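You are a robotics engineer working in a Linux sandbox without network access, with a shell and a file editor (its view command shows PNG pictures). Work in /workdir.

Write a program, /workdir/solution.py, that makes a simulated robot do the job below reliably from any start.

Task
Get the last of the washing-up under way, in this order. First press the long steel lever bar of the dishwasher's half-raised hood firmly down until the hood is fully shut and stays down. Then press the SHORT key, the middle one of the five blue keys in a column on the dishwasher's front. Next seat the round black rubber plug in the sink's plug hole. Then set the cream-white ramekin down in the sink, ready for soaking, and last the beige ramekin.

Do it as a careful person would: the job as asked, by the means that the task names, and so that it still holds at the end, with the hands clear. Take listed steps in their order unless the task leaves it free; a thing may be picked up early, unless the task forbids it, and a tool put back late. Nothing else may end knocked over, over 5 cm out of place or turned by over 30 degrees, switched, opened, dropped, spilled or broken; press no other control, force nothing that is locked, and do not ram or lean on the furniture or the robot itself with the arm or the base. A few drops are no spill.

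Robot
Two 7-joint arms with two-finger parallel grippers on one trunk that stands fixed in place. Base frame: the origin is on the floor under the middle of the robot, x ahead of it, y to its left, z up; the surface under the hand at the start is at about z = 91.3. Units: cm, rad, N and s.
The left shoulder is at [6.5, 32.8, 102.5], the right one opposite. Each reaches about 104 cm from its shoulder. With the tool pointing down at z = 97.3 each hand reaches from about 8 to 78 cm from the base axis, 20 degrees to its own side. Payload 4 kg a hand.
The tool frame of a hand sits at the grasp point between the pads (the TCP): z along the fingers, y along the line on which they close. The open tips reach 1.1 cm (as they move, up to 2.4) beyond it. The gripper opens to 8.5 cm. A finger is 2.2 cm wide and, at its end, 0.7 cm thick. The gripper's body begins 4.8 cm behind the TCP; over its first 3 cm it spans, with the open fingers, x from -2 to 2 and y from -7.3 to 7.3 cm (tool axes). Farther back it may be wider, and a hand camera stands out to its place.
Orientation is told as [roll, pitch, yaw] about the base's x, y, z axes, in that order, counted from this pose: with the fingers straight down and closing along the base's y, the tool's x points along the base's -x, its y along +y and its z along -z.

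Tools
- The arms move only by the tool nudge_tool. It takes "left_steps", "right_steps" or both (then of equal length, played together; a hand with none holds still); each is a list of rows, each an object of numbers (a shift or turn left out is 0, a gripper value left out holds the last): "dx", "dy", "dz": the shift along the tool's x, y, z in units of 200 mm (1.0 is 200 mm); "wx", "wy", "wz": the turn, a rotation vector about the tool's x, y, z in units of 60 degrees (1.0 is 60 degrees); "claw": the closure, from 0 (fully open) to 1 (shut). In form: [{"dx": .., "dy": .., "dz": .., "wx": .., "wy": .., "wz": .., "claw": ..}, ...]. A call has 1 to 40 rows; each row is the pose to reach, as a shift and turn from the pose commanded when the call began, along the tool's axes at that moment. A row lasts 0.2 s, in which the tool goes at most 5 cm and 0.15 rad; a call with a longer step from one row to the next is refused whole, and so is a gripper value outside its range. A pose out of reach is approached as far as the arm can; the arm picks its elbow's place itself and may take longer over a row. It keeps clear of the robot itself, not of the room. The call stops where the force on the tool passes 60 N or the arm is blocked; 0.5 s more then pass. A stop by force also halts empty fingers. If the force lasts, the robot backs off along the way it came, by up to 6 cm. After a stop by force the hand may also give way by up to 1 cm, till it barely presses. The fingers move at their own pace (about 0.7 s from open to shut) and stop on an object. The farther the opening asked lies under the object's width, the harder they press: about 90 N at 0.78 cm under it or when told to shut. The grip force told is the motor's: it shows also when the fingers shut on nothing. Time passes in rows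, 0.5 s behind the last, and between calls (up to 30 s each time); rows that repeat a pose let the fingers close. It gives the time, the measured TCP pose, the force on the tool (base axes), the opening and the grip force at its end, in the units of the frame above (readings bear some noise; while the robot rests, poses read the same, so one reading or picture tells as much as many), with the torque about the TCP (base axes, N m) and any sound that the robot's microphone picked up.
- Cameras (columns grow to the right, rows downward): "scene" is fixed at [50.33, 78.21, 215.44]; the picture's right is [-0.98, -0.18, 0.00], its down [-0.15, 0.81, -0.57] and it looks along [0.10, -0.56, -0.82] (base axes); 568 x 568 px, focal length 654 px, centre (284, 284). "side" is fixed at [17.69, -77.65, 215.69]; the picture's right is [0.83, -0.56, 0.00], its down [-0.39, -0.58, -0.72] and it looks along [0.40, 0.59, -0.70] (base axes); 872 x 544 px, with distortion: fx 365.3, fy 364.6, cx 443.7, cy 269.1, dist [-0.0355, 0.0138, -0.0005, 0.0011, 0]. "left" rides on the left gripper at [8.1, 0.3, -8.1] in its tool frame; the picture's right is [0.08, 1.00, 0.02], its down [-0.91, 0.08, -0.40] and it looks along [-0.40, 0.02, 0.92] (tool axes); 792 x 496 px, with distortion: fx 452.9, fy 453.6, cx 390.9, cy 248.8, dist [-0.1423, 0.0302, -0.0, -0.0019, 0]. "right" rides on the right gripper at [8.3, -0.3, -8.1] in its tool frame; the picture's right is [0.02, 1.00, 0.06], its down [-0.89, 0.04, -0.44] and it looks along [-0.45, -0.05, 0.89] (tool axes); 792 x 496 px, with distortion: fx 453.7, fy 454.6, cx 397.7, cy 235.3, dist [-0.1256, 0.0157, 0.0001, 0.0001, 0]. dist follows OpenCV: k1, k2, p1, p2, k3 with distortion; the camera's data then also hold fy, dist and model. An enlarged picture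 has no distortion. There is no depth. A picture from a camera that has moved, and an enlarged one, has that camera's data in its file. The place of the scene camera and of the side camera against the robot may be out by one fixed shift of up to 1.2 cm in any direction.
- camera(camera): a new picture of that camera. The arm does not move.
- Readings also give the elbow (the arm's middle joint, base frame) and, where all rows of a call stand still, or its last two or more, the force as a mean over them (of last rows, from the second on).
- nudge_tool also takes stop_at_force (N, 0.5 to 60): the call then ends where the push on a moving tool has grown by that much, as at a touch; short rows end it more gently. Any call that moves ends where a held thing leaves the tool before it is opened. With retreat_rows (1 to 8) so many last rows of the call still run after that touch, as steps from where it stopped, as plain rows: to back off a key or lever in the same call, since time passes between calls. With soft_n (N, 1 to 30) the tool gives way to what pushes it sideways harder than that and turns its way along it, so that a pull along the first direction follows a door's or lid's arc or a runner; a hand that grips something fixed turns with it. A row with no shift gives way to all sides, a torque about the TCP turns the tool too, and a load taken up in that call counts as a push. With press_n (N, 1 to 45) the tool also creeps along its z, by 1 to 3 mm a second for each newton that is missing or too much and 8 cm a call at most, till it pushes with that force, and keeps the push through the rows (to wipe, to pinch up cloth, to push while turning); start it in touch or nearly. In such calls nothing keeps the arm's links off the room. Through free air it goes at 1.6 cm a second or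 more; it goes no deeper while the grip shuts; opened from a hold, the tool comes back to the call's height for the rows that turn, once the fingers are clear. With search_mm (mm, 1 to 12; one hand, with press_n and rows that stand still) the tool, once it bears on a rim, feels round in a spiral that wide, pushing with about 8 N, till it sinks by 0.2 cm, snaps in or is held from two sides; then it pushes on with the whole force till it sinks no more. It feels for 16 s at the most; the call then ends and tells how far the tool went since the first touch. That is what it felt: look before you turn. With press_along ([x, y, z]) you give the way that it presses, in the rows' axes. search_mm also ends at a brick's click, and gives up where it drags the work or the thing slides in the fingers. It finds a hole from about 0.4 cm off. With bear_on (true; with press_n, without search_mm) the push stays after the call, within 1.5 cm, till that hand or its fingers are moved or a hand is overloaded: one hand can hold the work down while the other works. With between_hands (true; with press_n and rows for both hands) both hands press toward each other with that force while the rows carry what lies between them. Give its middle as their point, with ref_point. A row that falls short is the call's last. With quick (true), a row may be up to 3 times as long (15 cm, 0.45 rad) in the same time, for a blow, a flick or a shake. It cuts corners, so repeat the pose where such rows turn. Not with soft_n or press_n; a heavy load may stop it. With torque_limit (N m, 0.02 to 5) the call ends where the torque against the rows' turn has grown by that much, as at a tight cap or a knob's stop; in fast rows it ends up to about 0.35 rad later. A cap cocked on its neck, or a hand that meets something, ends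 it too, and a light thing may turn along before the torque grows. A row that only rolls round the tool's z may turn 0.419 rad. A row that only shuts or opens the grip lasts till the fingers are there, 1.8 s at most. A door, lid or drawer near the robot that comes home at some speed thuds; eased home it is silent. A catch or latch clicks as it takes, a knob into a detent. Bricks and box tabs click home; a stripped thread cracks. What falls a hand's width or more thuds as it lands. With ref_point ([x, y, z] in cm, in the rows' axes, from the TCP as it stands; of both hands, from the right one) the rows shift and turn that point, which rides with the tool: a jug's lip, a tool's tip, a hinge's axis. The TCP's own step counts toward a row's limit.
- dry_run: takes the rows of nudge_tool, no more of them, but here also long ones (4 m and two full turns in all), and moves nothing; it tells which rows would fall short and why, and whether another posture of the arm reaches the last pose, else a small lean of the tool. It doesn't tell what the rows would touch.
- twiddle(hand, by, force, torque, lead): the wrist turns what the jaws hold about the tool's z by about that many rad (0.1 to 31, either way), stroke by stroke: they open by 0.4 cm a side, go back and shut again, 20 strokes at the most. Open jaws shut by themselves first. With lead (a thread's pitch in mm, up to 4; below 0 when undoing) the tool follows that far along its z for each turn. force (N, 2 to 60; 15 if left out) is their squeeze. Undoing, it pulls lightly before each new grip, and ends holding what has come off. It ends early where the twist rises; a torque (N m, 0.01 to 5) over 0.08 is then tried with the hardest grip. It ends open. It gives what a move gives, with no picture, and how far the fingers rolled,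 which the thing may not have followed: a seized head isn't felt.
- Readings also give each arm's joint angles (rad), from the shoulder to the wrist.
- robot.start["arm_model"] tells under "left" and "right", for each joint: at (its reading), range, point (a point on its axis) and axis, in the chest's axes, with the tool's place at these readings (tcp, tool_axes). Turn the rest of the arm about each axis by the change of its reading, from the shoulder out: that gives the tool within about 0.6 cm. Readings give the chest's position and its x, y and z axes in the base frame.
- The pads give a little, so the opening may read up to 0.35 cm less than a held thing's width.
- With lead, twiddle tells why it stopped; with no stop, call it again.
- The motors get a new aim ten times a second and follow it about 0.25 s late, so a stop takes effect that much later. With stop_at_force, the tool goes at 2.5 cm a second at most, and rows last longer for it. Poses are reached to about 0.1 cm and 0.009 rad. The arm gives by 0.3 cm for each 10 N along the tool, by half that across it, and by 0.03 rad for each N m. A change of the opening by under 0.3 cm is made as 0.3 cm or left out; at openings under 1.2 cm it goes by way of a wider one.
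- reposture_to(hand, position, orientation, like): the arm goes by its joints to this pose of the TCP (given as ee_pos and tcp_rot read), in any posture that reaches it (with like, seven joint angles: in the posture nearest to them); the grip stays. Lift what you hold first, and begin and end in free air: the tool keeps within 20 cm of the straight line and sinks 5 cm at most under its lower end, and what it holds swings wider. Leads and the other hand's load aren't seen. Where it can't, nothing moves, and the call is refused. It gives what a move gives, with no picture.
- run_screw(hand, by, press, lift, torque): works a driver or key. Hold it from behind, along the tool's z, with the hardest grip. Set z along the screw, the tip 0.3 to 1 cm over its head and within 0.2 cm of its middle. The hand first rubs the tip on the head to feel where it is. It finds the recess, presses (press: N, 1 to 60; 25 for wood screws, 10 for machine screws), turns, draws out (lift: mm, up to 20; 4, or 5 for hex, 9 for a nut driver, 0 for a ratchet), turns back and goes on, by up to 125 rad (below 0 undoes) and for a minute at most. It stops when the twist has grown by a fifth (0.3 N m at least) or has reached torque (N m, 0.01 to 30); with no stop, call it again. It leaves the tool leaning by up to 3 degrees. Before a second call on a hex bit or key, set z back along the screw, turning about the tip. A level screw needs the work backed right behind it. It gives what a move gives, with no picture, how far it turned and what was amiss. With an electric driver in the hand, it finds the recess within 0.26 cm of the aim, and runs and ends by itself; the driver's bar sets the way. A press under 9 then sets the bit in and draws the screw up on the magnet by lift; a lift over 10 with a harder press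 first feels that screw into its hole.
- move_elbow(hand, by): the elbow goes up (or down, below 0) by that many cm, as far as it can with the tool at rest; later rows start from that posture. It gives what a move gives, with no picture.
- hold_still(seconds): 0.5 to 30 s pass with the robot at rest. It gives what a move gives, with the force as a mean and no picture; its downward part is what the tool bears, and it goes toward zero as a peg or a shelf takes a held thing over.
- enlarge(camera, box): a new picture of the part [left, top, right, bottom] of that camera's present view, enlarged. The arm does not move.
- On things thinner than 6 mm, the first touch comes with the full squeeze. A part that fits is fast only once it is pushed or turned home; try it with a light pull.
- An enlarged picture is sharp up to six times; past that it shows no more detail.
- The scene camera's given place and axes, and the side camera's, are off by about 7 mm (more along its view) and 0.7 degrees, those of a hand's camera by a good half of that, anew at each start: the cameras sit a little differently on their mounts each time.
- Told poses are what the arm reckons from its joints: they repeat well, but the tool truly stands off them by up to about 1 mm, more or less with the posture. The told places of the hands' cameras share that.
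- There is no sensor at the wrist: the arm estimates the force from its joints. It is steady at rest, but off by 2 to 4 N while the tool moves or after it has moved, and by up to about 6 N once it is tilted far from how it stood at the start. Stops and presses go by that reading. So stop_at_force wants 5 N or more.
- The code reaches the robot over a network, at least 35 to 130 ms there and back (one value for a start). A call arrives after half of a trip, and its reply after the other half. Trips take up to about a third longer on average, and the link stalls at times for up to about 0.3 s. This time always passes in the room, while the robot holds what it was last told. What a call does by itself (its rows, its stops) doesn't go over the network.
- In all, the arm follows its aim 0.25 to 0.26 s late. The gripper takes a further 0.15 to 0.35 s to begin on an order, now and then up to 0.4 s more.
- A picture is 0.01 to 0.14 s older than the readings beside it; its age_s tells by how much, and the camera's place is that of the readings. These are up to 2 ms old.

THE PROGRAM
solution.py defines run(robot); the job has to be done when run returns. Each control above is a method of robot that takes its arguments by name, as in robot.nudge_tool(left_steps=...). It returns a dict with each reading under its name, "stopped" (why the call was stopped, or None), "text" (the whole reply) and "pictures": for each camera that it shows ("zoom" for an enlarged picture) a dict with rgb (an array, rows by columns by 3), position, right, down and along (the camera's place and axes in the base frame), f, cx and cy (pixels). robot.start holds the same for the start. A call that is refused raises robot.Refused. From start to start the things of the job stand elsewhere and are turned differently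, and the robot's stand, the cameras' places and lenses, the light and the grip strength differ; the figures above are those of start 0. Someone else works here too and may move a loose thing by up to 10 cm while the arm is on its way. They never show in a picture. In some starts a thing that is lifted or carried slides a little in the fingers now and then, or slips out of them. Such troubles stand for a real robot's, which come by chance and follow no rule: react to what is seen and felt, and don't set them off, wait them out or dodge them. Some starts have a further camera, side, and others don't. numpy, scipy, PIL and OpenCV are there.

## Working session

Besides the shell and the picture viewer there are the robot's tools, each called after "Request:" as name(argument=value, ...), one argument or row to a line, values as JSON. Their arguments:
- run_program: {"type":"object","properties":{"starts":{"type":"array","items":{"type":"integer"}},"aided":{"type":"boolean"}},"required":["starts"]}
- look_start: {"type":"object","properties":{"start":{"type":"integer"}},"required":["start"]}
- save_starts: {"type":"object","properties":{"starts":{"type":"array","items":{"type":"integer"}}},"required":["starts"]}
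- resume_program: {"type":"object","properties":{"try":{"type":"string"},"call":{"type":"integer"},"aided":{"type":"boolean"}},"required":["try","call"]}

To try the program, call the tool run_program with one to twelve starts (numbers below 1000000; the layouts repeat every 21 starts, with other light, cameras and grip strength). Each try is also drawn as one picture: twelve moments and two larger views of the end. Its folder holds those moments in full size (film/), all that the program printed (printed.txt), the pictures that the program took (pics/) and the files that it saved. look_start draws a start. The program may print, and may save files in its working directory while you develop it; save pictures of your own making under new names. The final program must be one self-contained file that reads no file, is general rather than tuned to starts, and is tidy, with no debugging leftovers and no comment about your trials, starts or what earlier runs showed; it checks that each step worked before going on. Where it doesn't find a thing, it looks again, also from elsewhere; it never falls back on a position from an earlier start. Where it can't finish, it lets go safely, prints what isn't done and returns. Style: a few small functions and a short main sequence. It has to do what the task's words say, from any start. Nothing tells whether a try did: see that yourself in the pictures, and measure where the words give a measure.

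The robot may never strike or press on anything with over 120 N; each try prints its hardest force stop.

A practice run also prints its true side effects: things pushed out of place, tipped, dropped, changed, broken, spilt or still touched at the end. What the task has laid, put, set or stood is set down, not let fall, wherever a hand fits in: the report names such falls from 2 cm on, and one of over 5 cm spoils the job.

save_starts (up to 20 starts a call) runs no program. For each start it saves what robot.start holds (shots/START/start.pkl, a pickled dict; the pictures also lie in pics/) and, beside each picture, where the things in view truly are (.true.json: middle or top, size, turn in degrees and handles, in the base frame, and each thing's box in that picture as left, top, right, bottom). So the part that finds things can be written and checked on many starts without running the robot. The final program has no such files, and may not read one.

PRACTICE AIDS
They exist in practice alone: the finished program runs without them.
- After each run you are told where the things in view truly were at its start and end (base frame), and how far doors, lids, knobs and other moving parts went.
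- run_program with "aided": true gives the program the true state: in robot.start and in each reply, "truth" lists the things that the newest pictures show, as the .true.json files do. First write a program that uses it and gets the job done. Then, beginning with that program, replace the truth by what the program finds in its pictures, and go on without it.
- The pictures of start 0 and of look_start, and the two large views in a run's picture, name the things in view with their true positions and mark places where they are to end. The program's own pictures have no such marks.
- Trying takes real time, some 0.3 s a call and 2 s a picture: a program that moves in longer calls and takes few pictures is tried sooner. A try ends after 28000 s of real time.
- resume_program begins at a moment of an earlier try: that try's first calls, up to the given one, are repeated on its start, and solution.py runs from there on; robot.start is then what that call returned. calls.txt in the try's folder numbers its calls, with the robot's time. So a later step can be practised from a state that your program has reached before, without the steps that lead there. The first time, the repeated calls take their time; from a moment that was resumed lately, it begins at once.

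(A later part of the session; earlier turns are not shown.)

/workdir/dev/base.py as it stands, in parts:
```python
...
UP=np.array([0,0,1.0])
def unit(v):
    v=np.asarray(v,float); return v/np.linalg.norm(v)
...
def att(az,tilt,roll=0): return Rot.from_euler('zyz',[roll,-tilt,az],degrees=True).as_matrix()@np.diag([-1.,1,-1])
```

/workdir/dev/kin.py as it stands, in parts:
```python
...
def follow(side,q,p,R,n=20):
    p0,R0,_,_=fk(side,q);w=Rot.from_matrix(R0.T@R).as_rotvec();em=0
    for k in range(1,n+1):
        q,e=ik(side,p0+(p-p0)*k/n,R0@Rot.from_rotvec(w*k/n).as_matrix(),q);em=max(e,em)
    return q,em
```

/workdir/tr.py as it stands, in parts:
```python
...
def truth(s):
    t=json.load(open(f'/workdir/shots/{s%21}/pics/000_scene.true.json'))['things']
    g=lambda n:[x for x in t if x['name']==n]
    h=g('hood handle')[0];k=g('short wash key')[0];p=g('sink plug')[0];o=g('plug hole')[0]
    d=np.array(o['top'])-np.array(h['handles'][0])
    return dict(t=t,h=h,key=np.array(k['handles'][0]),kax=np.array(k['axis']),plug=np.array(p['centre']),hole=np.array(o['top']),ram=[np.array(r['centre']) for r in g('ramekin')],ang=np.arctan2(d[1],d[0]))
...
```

View /workdir/v/a.png

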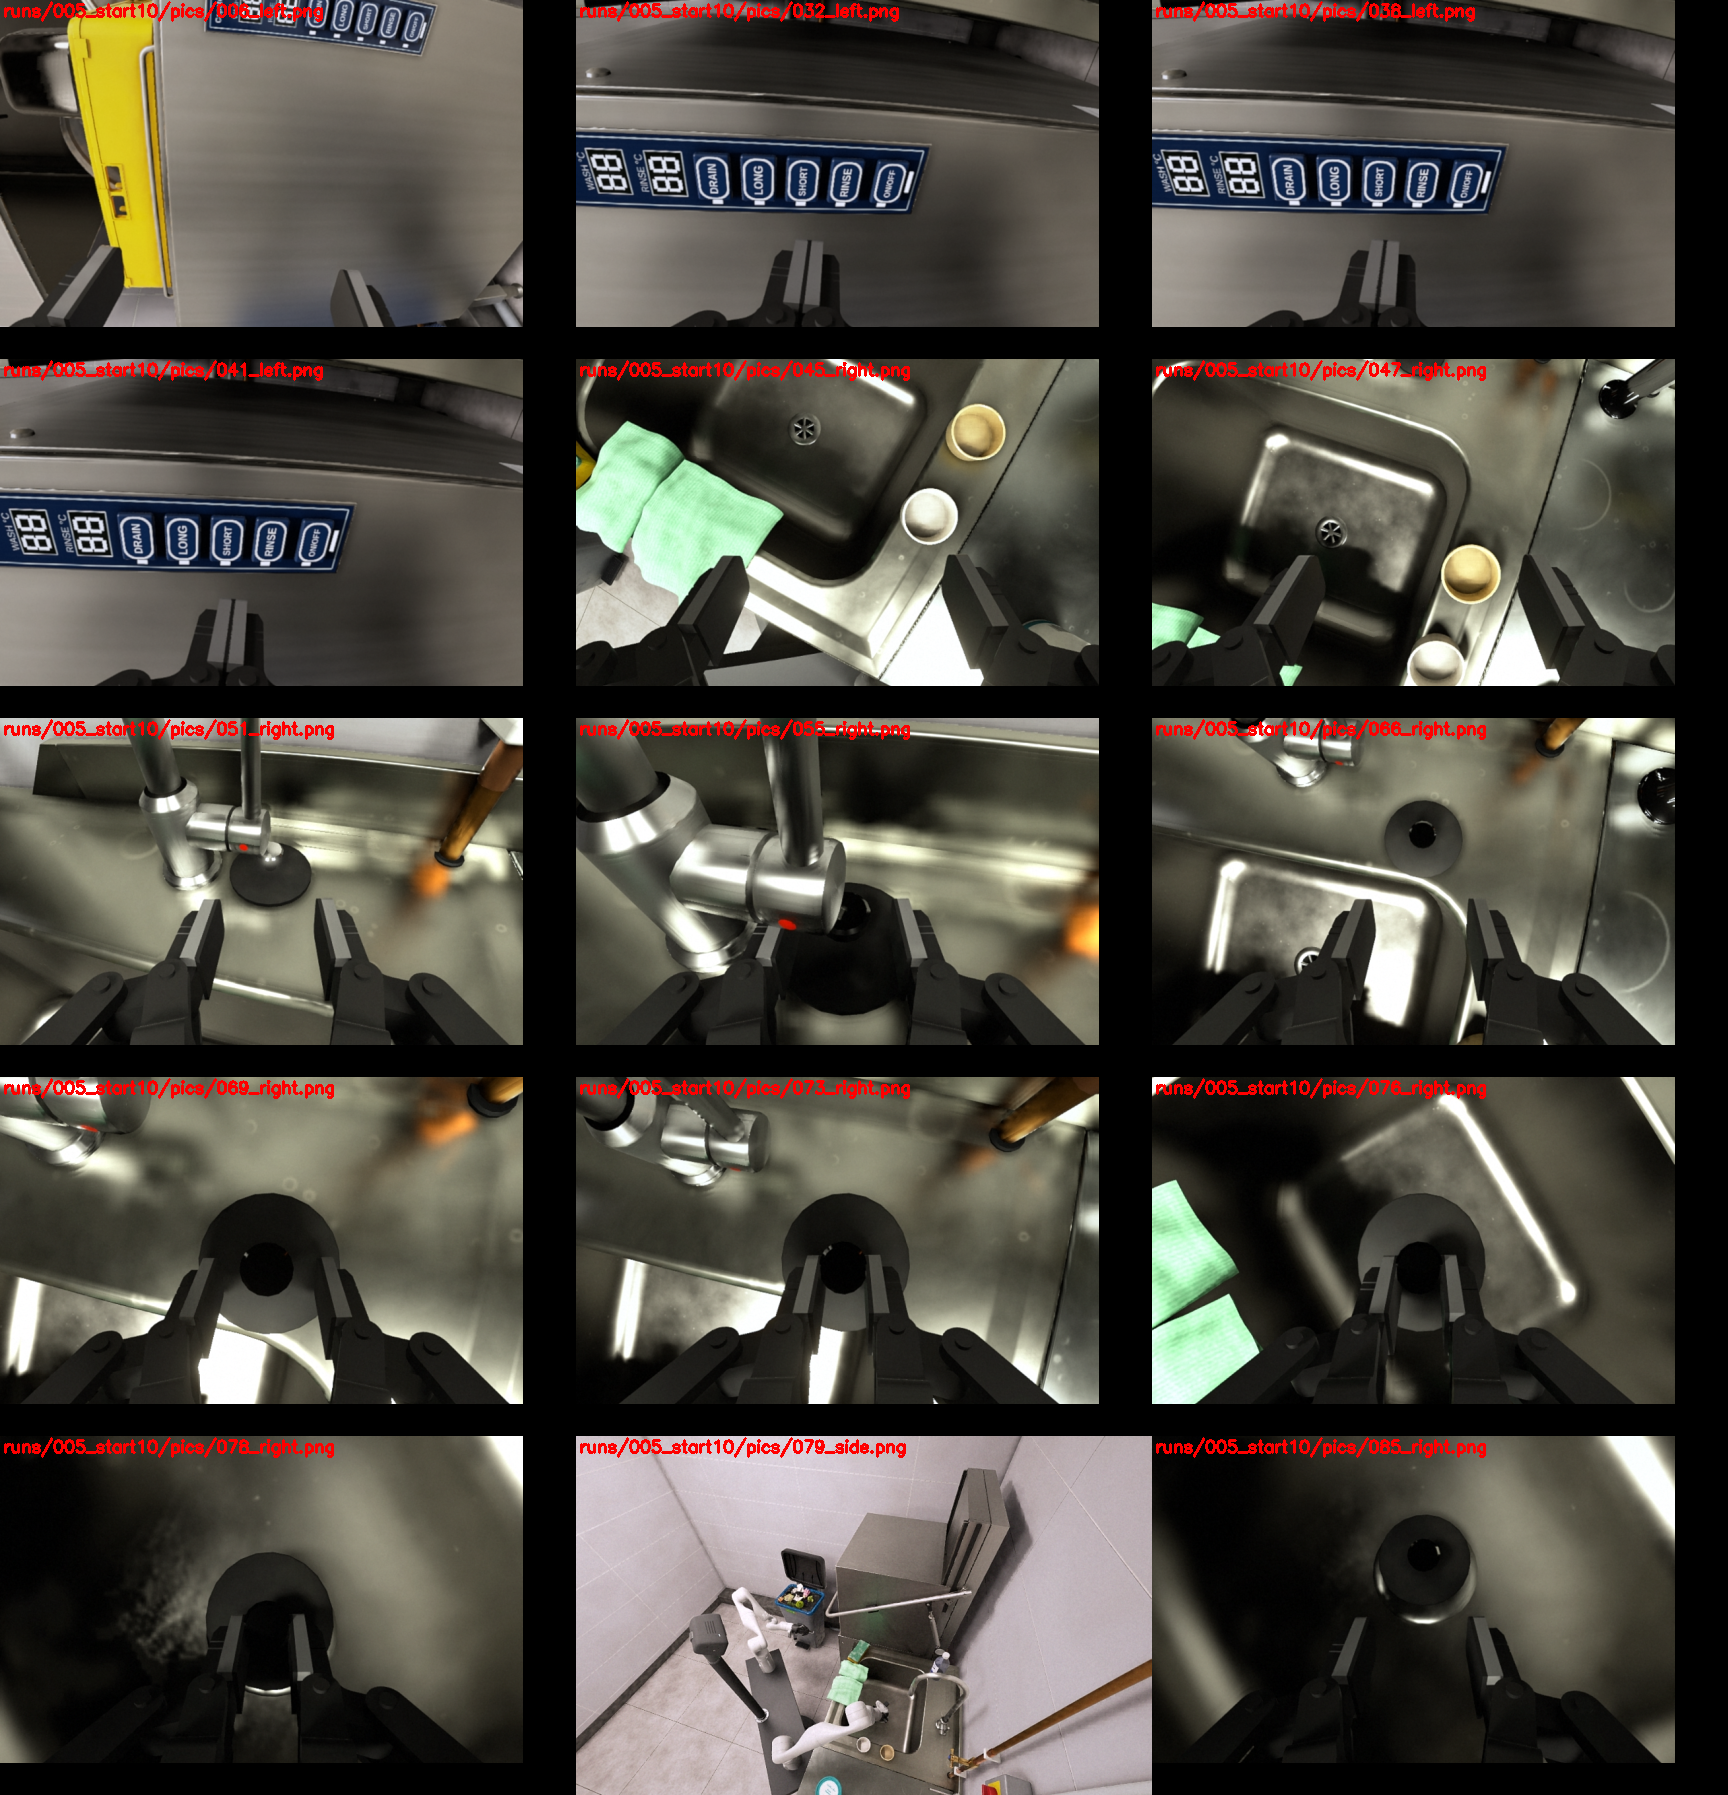

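```bash
cd /workdir; cat > dev/t1.py <<'E'
import sys;sys.path[:0]=['/workdir','/workdir/dev']
from base import *;from kin import *;from tr import truth
Q={}
for s in (0,1,7,8,11,12,13,15):
    T=truth(s);u=unit(T['kax']);v=np.cross(UP,u);k=T['key'];a=np.degrees(np.arctan2(u[1],u[0]));o=T['hole'];P=lambda a,b,c:o+a*u+b*v+c*UP
    W=np.array([u,v,UP]).T
    q=M['left']['at'];rv=lambda d:Rot.from_rotvec(v*np.radians(d)).as_matrix()
    B=att(a+20,82,90);S=np.array([6.5,32.8,0])
    assert B[:,0]@v<0; B=att(a+20,82,-90)
    q,e=follow('left',q,np.array([27,48,98]),att(0,0),8)
    q1,e=ik('left',S+22*u+34*v+76*UP,att(a+10,80,-90),[1.5,-1.3,2.6,2.1,-1.2,1.0,1.6])
    if s in(1,13):print(q,q1,[((fk('left',q+(q1-q)*t)[0]-k)@W).round().tolist() for t in (0,.25,.5,.75,1)])
    q=q1
    for name,p,R in (('l1',S+22*u+34*v+76*UP,att(a+10,80,-90)),('l2',S+23*u+36*v+90*UP,att(a+5,60,-90)),('b1',k-27*u+8*v+56*UP,att(a+10,100,-90)),('b2',k-27*u+8*v+72*UP,att(a+15,90,-90)),('b3',k-27*u+4*v+86*UP,B),('bar',k-15*u+8*v+84*UP,B),('d1',k-13*u+8*v+63*UP,rv(-15)@B),('down',k-5*u+8*v+42*UP,rv(-30)@B),('back',k-17*u+4*v+38*UP,rv(-30)@B),('pre',k-16*u+4*v+8*UP,att(a+10,70,-90)),('key',k-2*u+0*UP,att(a+10,80,-90))):
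        q,e=follow('left',q,p,R,8);J=fk('left',q)[2];Q.setdefault(name,[]).append(np.r_[q,e,(J[3]-k)@W])
    q=M['right']['at']
    for name,p,R in (('s1',P(-22,-25,52),att(a+10,0)),('s2',P(-9,-25,52),att(a,10)),('s3',P(8,-24,48),att(a,25)),('c0',P(-4,-10,38),att(a+10,5)),('c1',P(-3,-8,16),att(a+10,5))):
        q,e=follow('right',q,p,R,8);J=fk('right',q)[2];Q.setdefault(name,[]).append(np.r_[q,e,(J[3]-o)@W])
for n,x in Q.items(): print(n,np.min(x,0).round(1),np.max(x,0).round(1))
E
python3 dev/t1.py
```

```text
[ 1.43 -0.97  1.01  2.15  0.78  1.63  2.5 ] [ 1.55 -1.49  2.69  2.15 -1.32  0.8   1.89] [[-31.0, -4.0, 29.0], [-26.0, -17.0, 29.0], [-17.0, -16.0, 35.0], [-11.0, -2.0, 30.0], [-15.0, 5.0, 8.0]]
[ 1.43 -0.97  1.01  2.15  0.78  1.63  2.5 ] [ 1.7  -1.51  2.65  2.15 -1.29  0.75  1.87] [[-49.0, -2.0, 29.0], [-40.0, -14.0, 28.0], [-31.0, -13.0, 34.0], [-26.0, 1.0, 29.0], [-28.0, 7.0, 7.0]]
l1 [  1.5  -1.5   2.7   2.2  -1.3   0.7   1.9   0.  -81.5  -9.5  36. ] [  1.7  -1.5   2.7   2.2  -1.3   0.8   1.9   0.  -64.1   3.9  37.5]
l2 [  1.7  -0.8   2.5   2.2  -1.2   0.7   1.1   0.  -68.9 -16.8  63.7] [  1.9  -0.7   2.6   2.2  -1.2   0.7   1.2   0.  -51.6  -2.9  65. ]
b1 [  1.1  -0.6   2.1   1.7  -1.5   1.2   0.6   0.  -69.  -23.8  67.2] [  1.7  -0.4   2.4   2.2  -1.3   1.7   0.8   0.  -53.8 -19.   72.6]
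b2 [  0.9  -0.3   2.1   1.4  -1.7   1.2   0.    0.  -60.  -31.4  72.9] [  1.5   0.2   2.4   1.8  -1.3   1.9   0.1   0.  -40.4 -26.5  76. ]
b3 [  0.8  -0.3   2.1   0.8  -1.8   1.3  -0.6   0.  -55.7 -34.6  73.8] [  1.6   0.2   2.5   1.2  -1.1   2.   -0.5   0.  -36.9 -27.2  76.5]
bar [  0.9  -0.3   2.    0.8  -1.8   0.9  -0.7   0.  -57.  -31.   72.5] [  2.    0.4   2.3   1.2  -0.8   1.7  -0.4   0.  -31.1 -28.1  75.9]
d1 [  0.9  -0.5   1.8   1.8  -2.1   0.7   0.2   0.  -63.4 -30.   70. ] [  1.8   0.5   2.2   2.1  -1.7   1.7   0.9   0.  -29.7 -21.3  75.9]
down [  0.3  -1.1   0.4   2.   -2.7   1.2   1.1   0.  -54.5  -8.6  53.3] [  2.4   0.8   2.4   2.5  -2.    2.    1.9   0.  -25.2   4.9  61.4]
back [ -0.5  -1.2  -0.2   2.2  -2.    1.3   1.5   0.  -63.8  -8.9  51.2] [  2.2   1.    2.6   2.5  -1.5   2.    1.9   0.1 -45.7   8.   55.2]
pre [ -0.4  -1.3   0.1   1.9  -2.1   0.9   1.6   0.  -56.9  -2.9  46.6] [  2.4   1.2   2.9   2.3  -1.5   1.5   2.    0.  -38.3  10.3  48.6]
key [ -0.1  -1.8  -0.1   1.7  -2.4   1.    1.9   0.  -48.5   0.5  26.5] [  2.6   1.6   2.8   2.1  -1.8   1.6   2.4   0.  -28.7  11.1  33.3]
s1 [  1.3  -0.8   0.6   1.5   0.4   1.8   1.8   0.  -26.3 -55.7  68.4] [  2.   -0.5   1.2   1.8   0.6   2.    1.9   0.  -21.5 -52.7  76.6]
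s2 [  1.4  -0.9   0.8   1.3   0.7   1.7   1.8   0.  -24.3 -54.7  67.4] [  2.1  -0.6   1.4   1.7   0.9   2.    2.    0.  -19.9 -51.4  75.9]
s3 [  1.5  -1.    1.1   1.2   1.1   1.5   2.    0.  -18.7 -53.3  63. ] [  2.2  -0.7   1.6   1.7   1.3   1.8   2.1   0.  -14.3 -50.3  72.3]
c0 [  1.8  -1.1   1.2   1.2   0.9   1.5   1.8   0.  -14.1 -41.9  61.2] [  2.6  -0.9   1.7   1.7   1.1   1.8   2.    0.   -7.  -40.7  68.7]
c1 [  1.9  -1.4   1.6   1.4   1.2   1.2   1.5   0.   -8.8 -39.8  48.1] [  2.7  -1.2   1.9   2.    1.5   1.5   1.8   0.   -0.3 -37.5  57.7]
```

```bash
cd /workdir && ls . dev runs && cat dev/base.py dev/e3.py
```

```text
.:
dev
mont.py
pics
runs
shots
solution.py
start0
summ.py
tr.py
v

dev:
base.py
cam.py
e1.py
e2.py
e3.py
kin.py
t1.py
t2.py

runs:
003_start11
004_start10
005_start10
import numpy as np, cv2, pickle, time
from scipy.spatial.transform import Rotation as Rot
np.set_printoptions(precision=2,suppress=True,linewidth=200)
UP=np.array([0,0,1.0])
def unit(v):
    v=np.asarray(v,float); return v/np.linalg.norm(v)
def frame(z,x):
    z=unit(z); x=unit(np.asarray(x,float)-z*np.dot(x,z)); return np.column_stack([x,np.cross(z,x),z])
class Hand:
    def __init__(s,robot,side):
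        s.robot,s.side=robot,side; s.take(robot.start,False)
    def take(s,r,pr=True):
        s.r=r; k=s.side
        s.pos=np.array(r[k+'_ee_pos']); s.rot=Rot.from_euler('xyz',r[k+'_tcp_rot']).as_matrix()@np.diag([-1.,1,-1])
        s.force=np.array(r[k+'_ft_force']); s.width=r[k+'_grip_width']
        if pr: print(k,'t',r['clock'],s.pos,'F',s.force,'w',s.width,r[k+'_gripper_force'],'q',r[k+'_joint angles'],'el',r[k+'_elbow'],'stop',(r['stopped'] or '')[:70],{a:b for a,b in r.items() if not a.startswith(('left_','right_','chest','left joints','right joints')) and a not in('text','pictures','truth','clock','stopped')})
        return r
    def row(s,p,R,claw=None):
        d=s.rot.T@(p-s.pos)/20; w=Rot.from_matrix(s.rot.T@R).as_rotvec()/(np.pi/3)
        r=dict(zip(('dx','dy','dz','wx','wy','wz'),map(float,[*d,*w])))
        if claw is not None: r['claw']=claw
        return r
    def rows(s,p,R=None,claw=None,step=4.0,turn=0.13):
        R=s.rot if R is None else R; p=np.asarray(p,float)
        w=Rot.from_matrix(s.rot.T@R).as_rotvec()
        n=min(40,int(max(1,np.ceil(np.linalg.norm(p-s.pos)/step),np.ceil(np.linalg.norm(w)/turn))))
        return [s.row(s.pos+(p-s.pos)*k/n,s.rot@Rot.from_rotvec(w*k/n).as_matrix(),claw) for k in range(1,n+1)]
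    def play(s,rows,**kw):
        return s.take(s.robot.nudge_tool(**{s.side+'_steps':rows},**kw))
    def move(s,p,R=None,claw=None,step=4.0,**kw):
        return s.play(s.rows(p,R,claw,step),**kw)
    def grip(s,c):
        return s.play([{'claw':c}]*2)
    def repost(s,p,R,like=None):
        o=Rot.from_matrix(R@np.diag([-1.,1,-1])).as_euler('xyz')
        kw={} if like is None else {'like':[float(x) for x in like]}
        return s.take(s.robot.reposture_to(hand=s.side,position=[float(x) for x in p],orientation=[float(x) for x in o],**kw))
def thing(r,n):
    t=r['truth']; t=t['things'] if isinstance(t,dict) else t
    return [x for x in t if x['name']==n]
def room(r):
    h=thing(r,'hood handle')[0]; o=np.array(thing(r,'plug hole')[0]['top']); k=np.array(thing(r,'short wash key')[0]['handles'][0])
    d=o-k; a=np.arctan2(d[1],d[0])+np.arctan2(41.8,44.4)
    return o,np.array([np.cos(a),np.sin(a),0]),np.array([-np.sin(a),np.cos(a),0])
def att(az,tilt,roll=0): return Rot.from_euler('zyz',[roll,-tilt,az],degrees=True).as_matrix()@np.diag([-1.,1,-1])
def run(robot):
    L=Hand(robot,'left');R=Hand(robot,'right')
    o,u,v=room(robot.start); P=lambda a,b,c:o+a*u+b*v+c*UP
    a=np.degrees(np.arctan2(u[1],u[0]));k=P(-44.4,41.8,6.7)
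    inv=lambda p:np.array([u,v,UP])@(np.array(p)-o)
    el=lambda H:H.take(robot.move_elbow(hand=H.side,by=30))
    B=frame(u+.2*v-.14*UP,-v)
    L.move([28,48,102],att(a+35,45,-30));el(L)
    L.move(k-24*u+8*v+14*UP,B);el(L);robot.camera(camera='left')
    L.move(k-32*u+6*v+55*UP,B)
    bar=P(-59.5,49,90.8)
    L.move(bar-12*B[:,2],B);el(L);L.move(bar-.5*B[:,2],B,stop_at_force=15);L.grip(1)
    for i in range(6):
        d=-UP if i==0 else unit(L.pos-last)
        last=L.pos
        r=L.move(L.pos+d*10,step=.3,soft_n=8,stop_at_force=45)
        if r['stopped']:break
    L.grip(0);el(L)
    L.move(L.pos-15*L.rot[:,2])
    A=frame(u+.15*v-.15*UP,-v);tip=A@[0,0,2.3]
    L.move(k-24*u+10*UP,A,claw=1);el(L)
    L.move(k-tip-6*u,A);robot.camera(camera='left')
    L.move(k-tip-1.5*u,A)
    r=L.move(k-tip+1.5*u,step=.15,stop_at_force=6);print(inv(L.pos+tip),thing(r,'short wash key')[0]['now'])
    r=L.move(k-tip+1.5*u,step=.1,stop_at_force=15);print(inv(L.pos+tip),thing(r,'short wash key')[0]['now'])
    L.move(k-tip-6*u,A);robot.camera(camera='left');L.take(robot.hold_still(seconds=3));robot.camera(camera='left')
    L.move(k-24*u+10*UP,A)
    pl=lambda r:print('plug',inv(thing(r,'sink plug')[0]['centre']),thing(r,'sink plug')[0]['tilt'],'tcp',inv(R.pos))
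    R.repost(P(-12,-20,55),att(a+30,25,180),[0,.2,0,1.5,0,1.1,0]);robot.camera(camera='right')
    R.move(P(8,-22,53),att(a+20,30,180));robot.camera(camera='right')
    c=np.array(thing(robot.start,'sink plug')[0]['centre']);c[2]=o[2]+28.9
    for tilt,to,az in((70,P(25,-19,28.9),10),(30,P(0,0,0),60)):
        A=att(a+12,tilt,180);low=A@[-1.1,0,2.2];tip=A@[0,0,1.3];tip[2]=low[2]-.7
        R.move(c-tip-10*A[:,2]+2*UP,A,claw=.5);el(R);robot.camera(camera='right')
        R.move(c-tip-5*A[:,2],A)
        pl(R.move(c-tip,A,stop_at_force=6));robot.camera(camera='right')
        pl(R.grip(1))
        if tilt==70:
            pl(R.move(R.pos+.2*UP));pl(R.move(to-tip+.3*UP,step=1))
        else:
            pl(R.move(R.pos+6*UP,step=1));robot.camera(camera='right');A=att(a+az,tilt,180);t2=A@[0,0,1.3];tip[:2]=t2[:2]
            pl(R.move(to-tip+35*UP,A));el(R);robot.camera(camera='right')
            pl(R.move(to-tip+3*UP,A));robot.camera(camera='right');robot.camera(camera='side');robot.camera(camera='scene')
        pl(R.move(to-tip-1*UP,A,step=.15,stop_at_force=6))
        pl(R.grip(.5))
        pl(R.move(R.pos-8*A[:,2]));c=to
    robot.camera(camera='right')
    R.move(R.pos+30*UP)
```

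```bash
cd /workdir && cat dev/cam.py dev/kin.py tr.py mont.py dev/t1.py
```

```text
import sys;sys.path[:0]=['/workdir','/workdir/dev']
import json,cv2,numpy as np
from tr import truth
from mont import mont
np.set_printoptions(precision=2,suppress=True,linewidth=200)
def load(f):
    f=f.replace('.png','')
    d=json.load(open(f+'.json'));d={k:(np.array(v,float) if isinstance(v,list) else v) for k,v in d.items()}
    d['rgb']=cv2.imread(f+'.png')[:,:,::-1].copy();return d
def K(p): return np.array([[p['f'],0,p['cx']],[0,p.get('fy',p['f']),p['cy']],[0,0,1]]),np.array(p.get('dist',np.zeros(5)),float),np.array([p['right'],p['down'],p['along']])
def proj(p,X):
    k,d,R=K(p);c=(np.asarray(X,float)-p['position'])@R.T;x=c[...,0]/c[...,2];y=c[...,1]/c[...,2];r=x*x+y*y
    g=1+d[0]*r+d[1]*r*r
    return np.stack([k[0,0]*(x*g+2*d[2]*x*y+d[3]*(r+2*x*x))+k[0,2],k[1,1]*(y*g+d[2]*(r+2*y*y)+2*d[3]*x*y)+k[1,2]],-1)
def ray(p,px):
    k,d,R=K(p);n=cv2.undistortPoints(np.array([[px]],float),k,d)[0,0];r=np.r_[n,1]@R;return r/np.linalg.norm(r)
def tri(*obs):
    A=np.zeros((3,3));b=np.zeros(3)
    for p,px in obs:
        r=ray(p,px);M=np.eye(3)-np.outer(r,r);A+=M;b+=M@p['position']
    return np.linalg.solve(A,b)
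def roomf(s):
    T=truth(s);a=T['ang']+0.765489
    return T['hole'],np.array([[np.cos(a),np.sin(a),0],[-np.sin(a),np.cos(a),0],[0,0,1]])
import numpy as np,pickle
from scipy.spatial.transform import Rotation as Rot
M=pickle.load(open('/workdir/shots/0/start.pkl','rb'))['arm_model']
def fk(side,q):
    m=M[side];R=np.eye(3);t=np.array([0,0,102.48]);P=[];A=[]
    for i in range(7):
        a=np.array(m['axis'][i]);a=a/np.linalg.norm(a);p=np.array(m['point'][i])
        P.append(R@p+t);A.append(R@a)
        Ri=Rot.from_rotvec(a*(q[i]-m['at'][i])).as_matrix()
        t=t+R@(p-Ri@p);R=R@Ri
    return R@np.array(m['tcp'])+t,R@np.array(m['tool_axes']).T,np.array(P),np.array(A)
def ik(side,p,R,q,it=60):
    q=np.array(q,float);rg=np.array(M[side]['range'])
    for _ in range(it):
        x,Rx,P,A=fk(side,q)
        e=np.r_[(p-x)/30,Rot.from_matrix(R@Rx.T).as_rotvec()]
        if np.linalg.norm(e)<1e-3:break
        J=np.vstack([np.cross(A,x-P).T/30,A.T])
        d=J.T@np.linalg.solve(J@J.T+1e-3*np.eye(6),e);d*=min(1,.3/np.abs(d).max())
        q=np.clip(q+d,rg[:,0],rg[:,1])
    return q,np.linalg.norm(e)
def follow(side,q,p,R,n=20):
    p0,R0,_,_=fk(side,q);w=Rot.from_matrix(R0.T@R).as_rotvec();em=0
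    for k in range(1,n+1):
        q,e=ik(side,p0+(p-p0)*k/n,R0@Rot.from_rotvec(w*k/n).as_matrix(),q);em=max(e,em)
    return q,em
import json,pickle,numpy as np
def truth(s):
    t=json.load(open(f'/workdir/shots/{s%21}/pics/000_scene.true.json'))['things']
    g=lambda n:[x for x in t if x['name']==n]
    h=g('hood handle')[0];k=g('short wash key')[0];p=g('sink plug')[0];o=g('plug hole')[0]
    d=np.array(o['top'])-np.array(h['handles'][0])
    return dict(t=t,h=h,key=np.array(k['handles'][0]),kax=np.array(k['axis']),plug=np.array(p['centre']),hole=np.array(o['top']),ram=[np.array(r['centre']) for r in g('ramekin')],ang=np.arctan2(d[1],d[0]))
if __name__=='__main__':
  np.set_printoptions(precision=1,suppress=True,linewidth=200)
  off=np.mean([np.arctan2(truth(s)['kax'][1],truth(s)['kax'][0])-truth(s)['ang'] for s in range(21)]);print(off)
  for s in range(21):
    T=truth(s);a=T['ang']+off
    R=np.array([[np.cos(a),np.sin(a),0],[-np.sin(a),np.cos(a),0],[0,0,1]])
    f=lambda p:R@(np.array(p)-T['hole'])
    if s<2: print('key',f(T['key']),'h',f(T['h']['handles'][0]),f(T['h']['handles'][1]),'piv',f(T['h']['pivot']),'c',f(T['h']['centre']))
    print(s,round(np.degrees(a),1),'base',f([0,0,0]),'Rsh',f([6.5,-32.8,102.5]),'Lsh',f([6.5,32.8,102.5]),'plug',f(T['plug']),[f(r) for r in T['ram']])
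    print('      ',[(x['name'],f(x['centre']).round(0).tolist(),x.get('size')) for x in T['t'] if x['name'] not in('hood handle','short wash key','sink plug','plug hole','sink','ramekin','microfibre cloth','scouring sponge')])
  print([x for x in truth(1)['t'] if x['name'] in('spray tap spout','drain key','long wash key')])
import sys,cv2,numpy as np
def mont(files,out,cols,scale=1.0,labels=None):
    ims=[cv2.imread(f) if isinstance(f,str) else f for f in files]
    ims=[cv2.resize(i,None,fx=scale,fy=scale,interpolation=cv2.INTER_AREA if scale<1 else cv2.INTER_CUBIC) for i in ims]
    h=max(i.shape[0] for i in ims);w=max(i.shape[1] for i in ims)
    rows=(len(ims)+cols-1)//cols
    M=np.zeros((rows*h,cols*w,3),np.uint8)
    for k,i in enumerate(ims):
        if i.ndim==2: i=cv2.cvtColor(i,cv2.COLOR_GRAY2BGR)
        i=i.copy()
        if labels: cv2.putText(i,str(labels[k]),(3,16),0,0.55,(0,0,255),2)
        M[k//cols*h:k//cols*h+i.shape[0],k%cols*w:k%cols*w+i.shape[1]]=i
    cv2.imwrite(out,M)
if __name__=='__main__':
    mont(sys.argv[4:],sys.argv[1],int(sys.argv[2]),float(sys.argv[3]),[f[-40:] for f in sys.argv[4:]])
import sys;sys.path[:0]=['/workdir','/workdir/dev']
from base import *;from kin import *;from tr import truth
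Q={}
for s in (0,1,7,8,11,12,13,15):
    T=truth(s);u=unit(T['kax']);v=np.cross(UP,u);k=T['key'];a=np.degrees(np.arctan2(u[1],u[0]));o=T['hole'];P=lambda a,b,c:o+a*u+b*v+c*UP
    W=np.array([u,v,UP]).T
    q=M['left']['at'];rv=lambda d:Rot.from_rotvec(v*np.radians(d)).as_matrix()
    B=att(a+20,82,90);S=np.array([6.5,32.8,0])
    assert B[:,0]@v<0; B=att(a+20,82,-90)
    q,e=follow('left',q,np.array([27,48,98]),att(0,0),8)
    q1,e=ik('left',S+22*u+34*v+76*UP,att(a+10,80,-90),[1.5,-1.3,2.6,2.1,-1.2,1.0,1.6])
    if s in(1,13):print(q,q1,[((fk('left',q+(q1-q)*t)[0]-k)@W).round().tolist() for t in (0,.25,.5,.75,1)])
    q=q1
    for name,p,R in (('l1',S+22*u+34*v+76*UP,att(a+10,80,-90)),('l2',S+23*u+36*v+90*UP,att(a+5,60,-90)),('b1',k-27*u+8*v+56*UP,att(a+10,100,-90)),('b2',k-27*u+8*v+72*UP,att(a+15,90,-90)),('b3',k-27*u+4*v+86*UP,B),('bar',k-15*u+8*v+84*UP,B),('d1',k-13*u+8*v+63*UP,rv(-15)@B),('down',k-5*u+8*v+42*UP,rv(-30)@B),('back',k-17*u+4*v+38*UP,rv(-30)@B),('pre',k-16*u+4*v+8*UP,att(a+10,70,-90)),('key',k-2*u+0*UP,att(a+10,80,-90))):
        q,e=follow('left',q,p,R,8);J=fk('left',q)[2];Q.setdefault(name,[]).append(np.r_[q,e,(J[3]-k)@W])
    q=M['right']['at']
    for name,p,R in (('s1',P(-22,-25,52),att(a+10,0)),('s2',P(-9,-25,52),att(a,10)),('s3',P(8,-24,48),att(a,25)),('c0',P(-4,-10,38),att(a+10,5)),('c1',P(-3,-8,16),att(a+10,5))):
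        q,e=follow('right',q,p,R,8);J=fk('right',q)[2];Q.setdefault(name,[]).append(np.r_[q,e,(J[3]-o)@W])
for n,x in Q.items(): print(n,np.min(x,0).round(1),np.max(x,0).round(1))
```

View /workdir/start0/pics/000_scene.png

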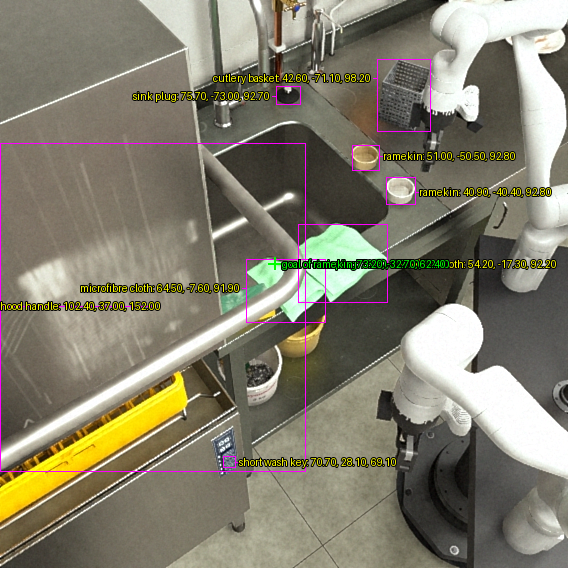

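```bash
cd /workdir && ls runs/005_start10/pics | grep png; cat dev/t2.py; python3 mont.py v/a.png 3 0.6 $(ls runs/005_start10/pics/*.png | grep -v 'scene\|side' | head -12); python3 tr.py | grep -v '^   ' | cut -c1-220
```

```text
000_left.png
000_right.png
000_scene.png
000_side.png
006_left.png
032_left.png
038_left.png
041_left.png
045_right.png
047_right.png
051_right.png
055_right.png
066_right.png
069_right.png
073_right.png
076_right.png
078_right.png
079_side.png
080_scene.png
085_right.png
from cam import *
o,R=roomf(11);D='runs/003_start11/pics/'
p={k:load(D+k+'_right') for k in('044','046','048','051','053','056')};sd=load(D+'057_side');sc=load(D+'058_scene')
ims=[]
for q,z in((p['044'],28.9),(p['048'],28.9),(p['044'],0),(sd,28.9)):
    U,V=np.meshgrid(np.arange(45,-40,-1/7),np.arange(40,-60,-1/7),indexing='ij')
    m=proj(q,np.stack([U,V,U*0+z],-1)@R+o).astype(np.float32)
    im=cv2.remap(q['rgb'][:,:,::-1],m[...,0],m[...,1],1)
    for a in range(-40,50,10):
        cv2.putText(im,str(a),(0,(45-a)*7),0,.4,(0,255,255))
        for b in range(-60,50,10):
            cv2.circle(im,((40-b)*7,(45-a)*7),1,(0,0,255),-1);cv2.putText(im,str(b),((40-b)*7,10),0,.4,(0,255,255))
    ims.append(im)
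mont(ims,'v/a.png',2)
f=lambda x,y,ox,oy:((x-ox)/.95,(y-oy)/.95)
for n,a,b in (('tapbase',(552,742),(1228,835)),('tapbodytop',(567,795),(1203,880)),('levertop',(518,848),(1143,902)),('hubend',(504,780),(1178,838)),('redfoot',(363,770),(1091,738)),('clip',(361,851),(1039,799)),('stopcock',(350,999),(953,913))):
    print(n,R@(tri((p['048'],f(*a,0,540)),(p['051'],f(*b,828,540)))-o))
for n,a,b in (('spouttip',(517,1978),(1195,1745)),):print(n,R@(tri((sd,f(*a,0,1620)),(sc,f(*b,828,1620)))-o))
for n,x in (('lever',[88.1,-56.2,97.9]),('stop',[76.5,-68.5,118.7]),('spout',[85.2,-46.3,127.2])):print(n,R@(x-o))
o,R=roomf(1);print(R@([63.9,-41.1,127]-o),R@([80,-54.7,99.7]-o))
for x in truth(1)['t']:
    if 'corners' in x: print((np.array(x['corners'])-o)@R.T,x['top_z']-o[2])
mont([cv2.resize(p['048']['rgb'][140:340,470:670,::-1],None,fx=3,fy=3,interpolation=2),cv2.resize(p['051']['rgb'][230:430,290:490,::-1],None,fx=3,fy=3,interpolation=2)],'v/b.png',2)
0.7654890872278428
key [-44.4  41.8   6.7] h [-59.5  57.2  90.8] [-43.9  34.1  90.3] piv [24.  34.2 88. ] c [-27.7  70.3  89.6]
0 -44.2 base [-75.3 -27.6 -62.4] Rsh [-47.8 -46.6  40.1] Lsh [-93.5   0.5  40.1] plug [ 29.9 -27.2  30.3] [array([-17.8, -28. ,  30.4]), array([ -3.5, -28.2,  30.4])]
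key [-44.4  41.8   6.7] h [-59.5  57.2  90.8] [-44.   34.   90.3] piv [23.9 34.1 88. ] c [-27.6  70.3  89.6]
1 -40.2 base [-65.2 -15.8 -61.8] Rsh [-39.  -36.7  40.7] Lsh [-81.4  13.4  40.7] plug [ 31.6 -25.6  30.3] [array([ -9. , -28.3,  30.4]), array([  4.9, -28.2,  30.4])]
2 -44.3 base [-71.6 -22.2 -62.2] Rsh [-44.  -41.1  40.3] Lsh [-89.9   5.9  40.3] plug [ 13.3 -27.9  30.4] [array([-11.7, -28.2,  30.5]), array([  1.1, -28.3,  30.5])]
3 -43.8 base [-71.8 -23.3 -61.5] Rsh [-44.4 -42.5  41. ] Lsh [-89.8   4.8  41. ] plug [ 28.9 -22.6  30.4] [array([-15.7, -28.3,  30.4]), array([  3.5, -28.1,  30.4])]
4 -43.8 base [-70.8 -20.6 -61.8] Rsh [-43.4 -39.8  40.7] Lsh [-88.8   7.6  40.7] plug [ 26.9 -14.8  30.3] [array([ -2.9, -28.2,  30.4]), array([ 10.1, -28.2,  30.4])]
5 -46.2 base [-71.4 -22.7 -62.1] Rsh [-43.2 -40.7  40.4] Lsh [-90.6   4.7  40.4] plug [ 27.4 -18.7  30.4] [array([-12.8, -28.3,  30.5]), array([  6.7, -28.1,  30.5])]
6 -40.6 base [-72.6 -25.2 -62.7] Rsh [-46.3 -45.8  39.8] Lsh [-89.1   3.9  39.8] plug [ 14.2 -28.   30.4] [array([-11.6, -28.3,  30.4]), array([ 26.4, -27.8,  30.4])]
7 -49.9 base [-76.2 -22.5 -61.5] Rsh [-46.9 -38.7  41. ] Lsh [-97.1   3.6  41. ] plug [ 21.3 -28.   30.4] [array([ -3.7, -28.3,  30.4]), array([  5.8, -28.3,  30.4])]
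8 -50.8 base [-76.2 -19.3 -61.4] Rsh [-46.7 -35.   41.1] Lsh [-97.5   6.5  41.1] plug [ 24.8 -27.5  30.4] [array([-23.1, -27.9,  30.4]), array([  7.2, -28.1,  30.4])]
9 -48.8 base [-75.5 -18.  -63.3] Rsh [-46.5 -34.8  39.2] Lsh [-95.9   8.5  39.2] plug [ 26.8 -22.3  30.3] [array([-15.9, -28.3,  30.4]), array([ -0.3, -27.9,  30.4])]
10 -42.0 base [-68.3 -22.4 -61.9] Rsh [-41.5 -42.4  40.6] Lsh [-85.4   6.3  40.6] plug [ 31.8 -13.   30.3] [array([ -6.1, -28.2,  30.4]), array([  6.2, -28.2,  30.4])]
11 -38.8 base [-72.6 -23.3 -62.1] Rsh [-47.  -44.8  40.4] Lsh [-88.1   6.4  40.4] plug [ 27.6 -11.6  30.3] [array([-10. , -28.1,  30.4]), array([  3.6, -28.3,  30.4])]
12 -51.4 base [-69.7 -18.  -61.8] Rsh [-40.  -33.3  40.7] Lsh [-91.3   7.6  40.7] plug [  6.6 -28.1  30.3] [array([-22.2, -27.4,  30.4]), array([ -6.5, -28.1,  30.4])]
13 -51.4 base [-72.2 -11.4 -62.6] Rsh [-42.6 -26.8  39.9] Lsh [-93.8  14.2  39.9] plug [ 31.7 -27.4  30.4] [array([-15.7, -28. ,  30.5]), array([ -2.6, -28.3,  30.5])]
14 -47.4 base [-69.7 -17.9 -61.7] Rsh [-41.2 -35.3  40.8] Lsh [-89.5   9.1  40.8] plug [ 25.6 -27.4  30.3] [array([-11.2, -28.1,  30.4]), array([  0.4, -28.2,  30.4])]
15 -40.2 base [-69.2 -27.1 -62.7] Rsh [-43.  -47.9  39.8] Lsh [-85.4   2.2  39.8] plug [ 12.3 -28.   30.4] [array([-22.7, -27.6,  30.4]), array([ -2. , -28.3,  30.4])]
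16 -45.3 base [-74.2 -22.8 -63.3] Rsh [-46.3 -41.3  39.2] Lsh [-92.9   4.9  39.2] plug [  9.3 -27.8  30.3] [array([-17.7, -27.8,  30.4]), array([ -4.9, -28.2,  30.4])]
17 -47.9 base [-73.6 -24.2 -62. ] Rsh [-44.9 -41.3  40.5] Lsh [-93.6   2.7  40.5] plug [ 11.5 -28.   30.3] [array([-13.5, -28.2,  30.4]), array([ -1.6, -28.3,  30.4])]
18 -50.5 base [-72.  -23.2 -62.1] Rsh [-42.5 -39.1  40.4] Lsh [-93.2   2.6  40.4] plug [ 24.9 -21.5  30.3] [array([-10.2, -28.3,  30.4]), array([  6.4, -28.2,  30.4])]
19 -41.8 base [-70.8 -18.4 -61.7] Rsh [-44.1 -38.5  40.8] Lsh [-87.8  10.4  40.8] plug [ 30.2 -20.2  30.4] [array([-23.3, -26.9,  30.4]), array([  9.4, -28.1,  30.4])]
20 -45.8 base [-69.5 -18.2 -62. ] Rsh [-41.4 -36.4  40.5] Lsh [-88.5   9.3  40.5] plug [ 31.4 -24.7  30.4] [array([-11.7, -28.2,  30.4]), array([  3.1, -28.2,  30.4])]
[{'name': 'spray tap spout', 'centre': [73.6, -49.3, 126.9], 'handles': [[63.9, -41.1, 127.0]], 'moves': 'turns', 'axis': [0.0, 0.0, 1.0], 'pivot': [80.0, -54.7, 99.7], 'now': 0.0, 'shut_open': [0.0, 60.0], 'box': [373, 
```

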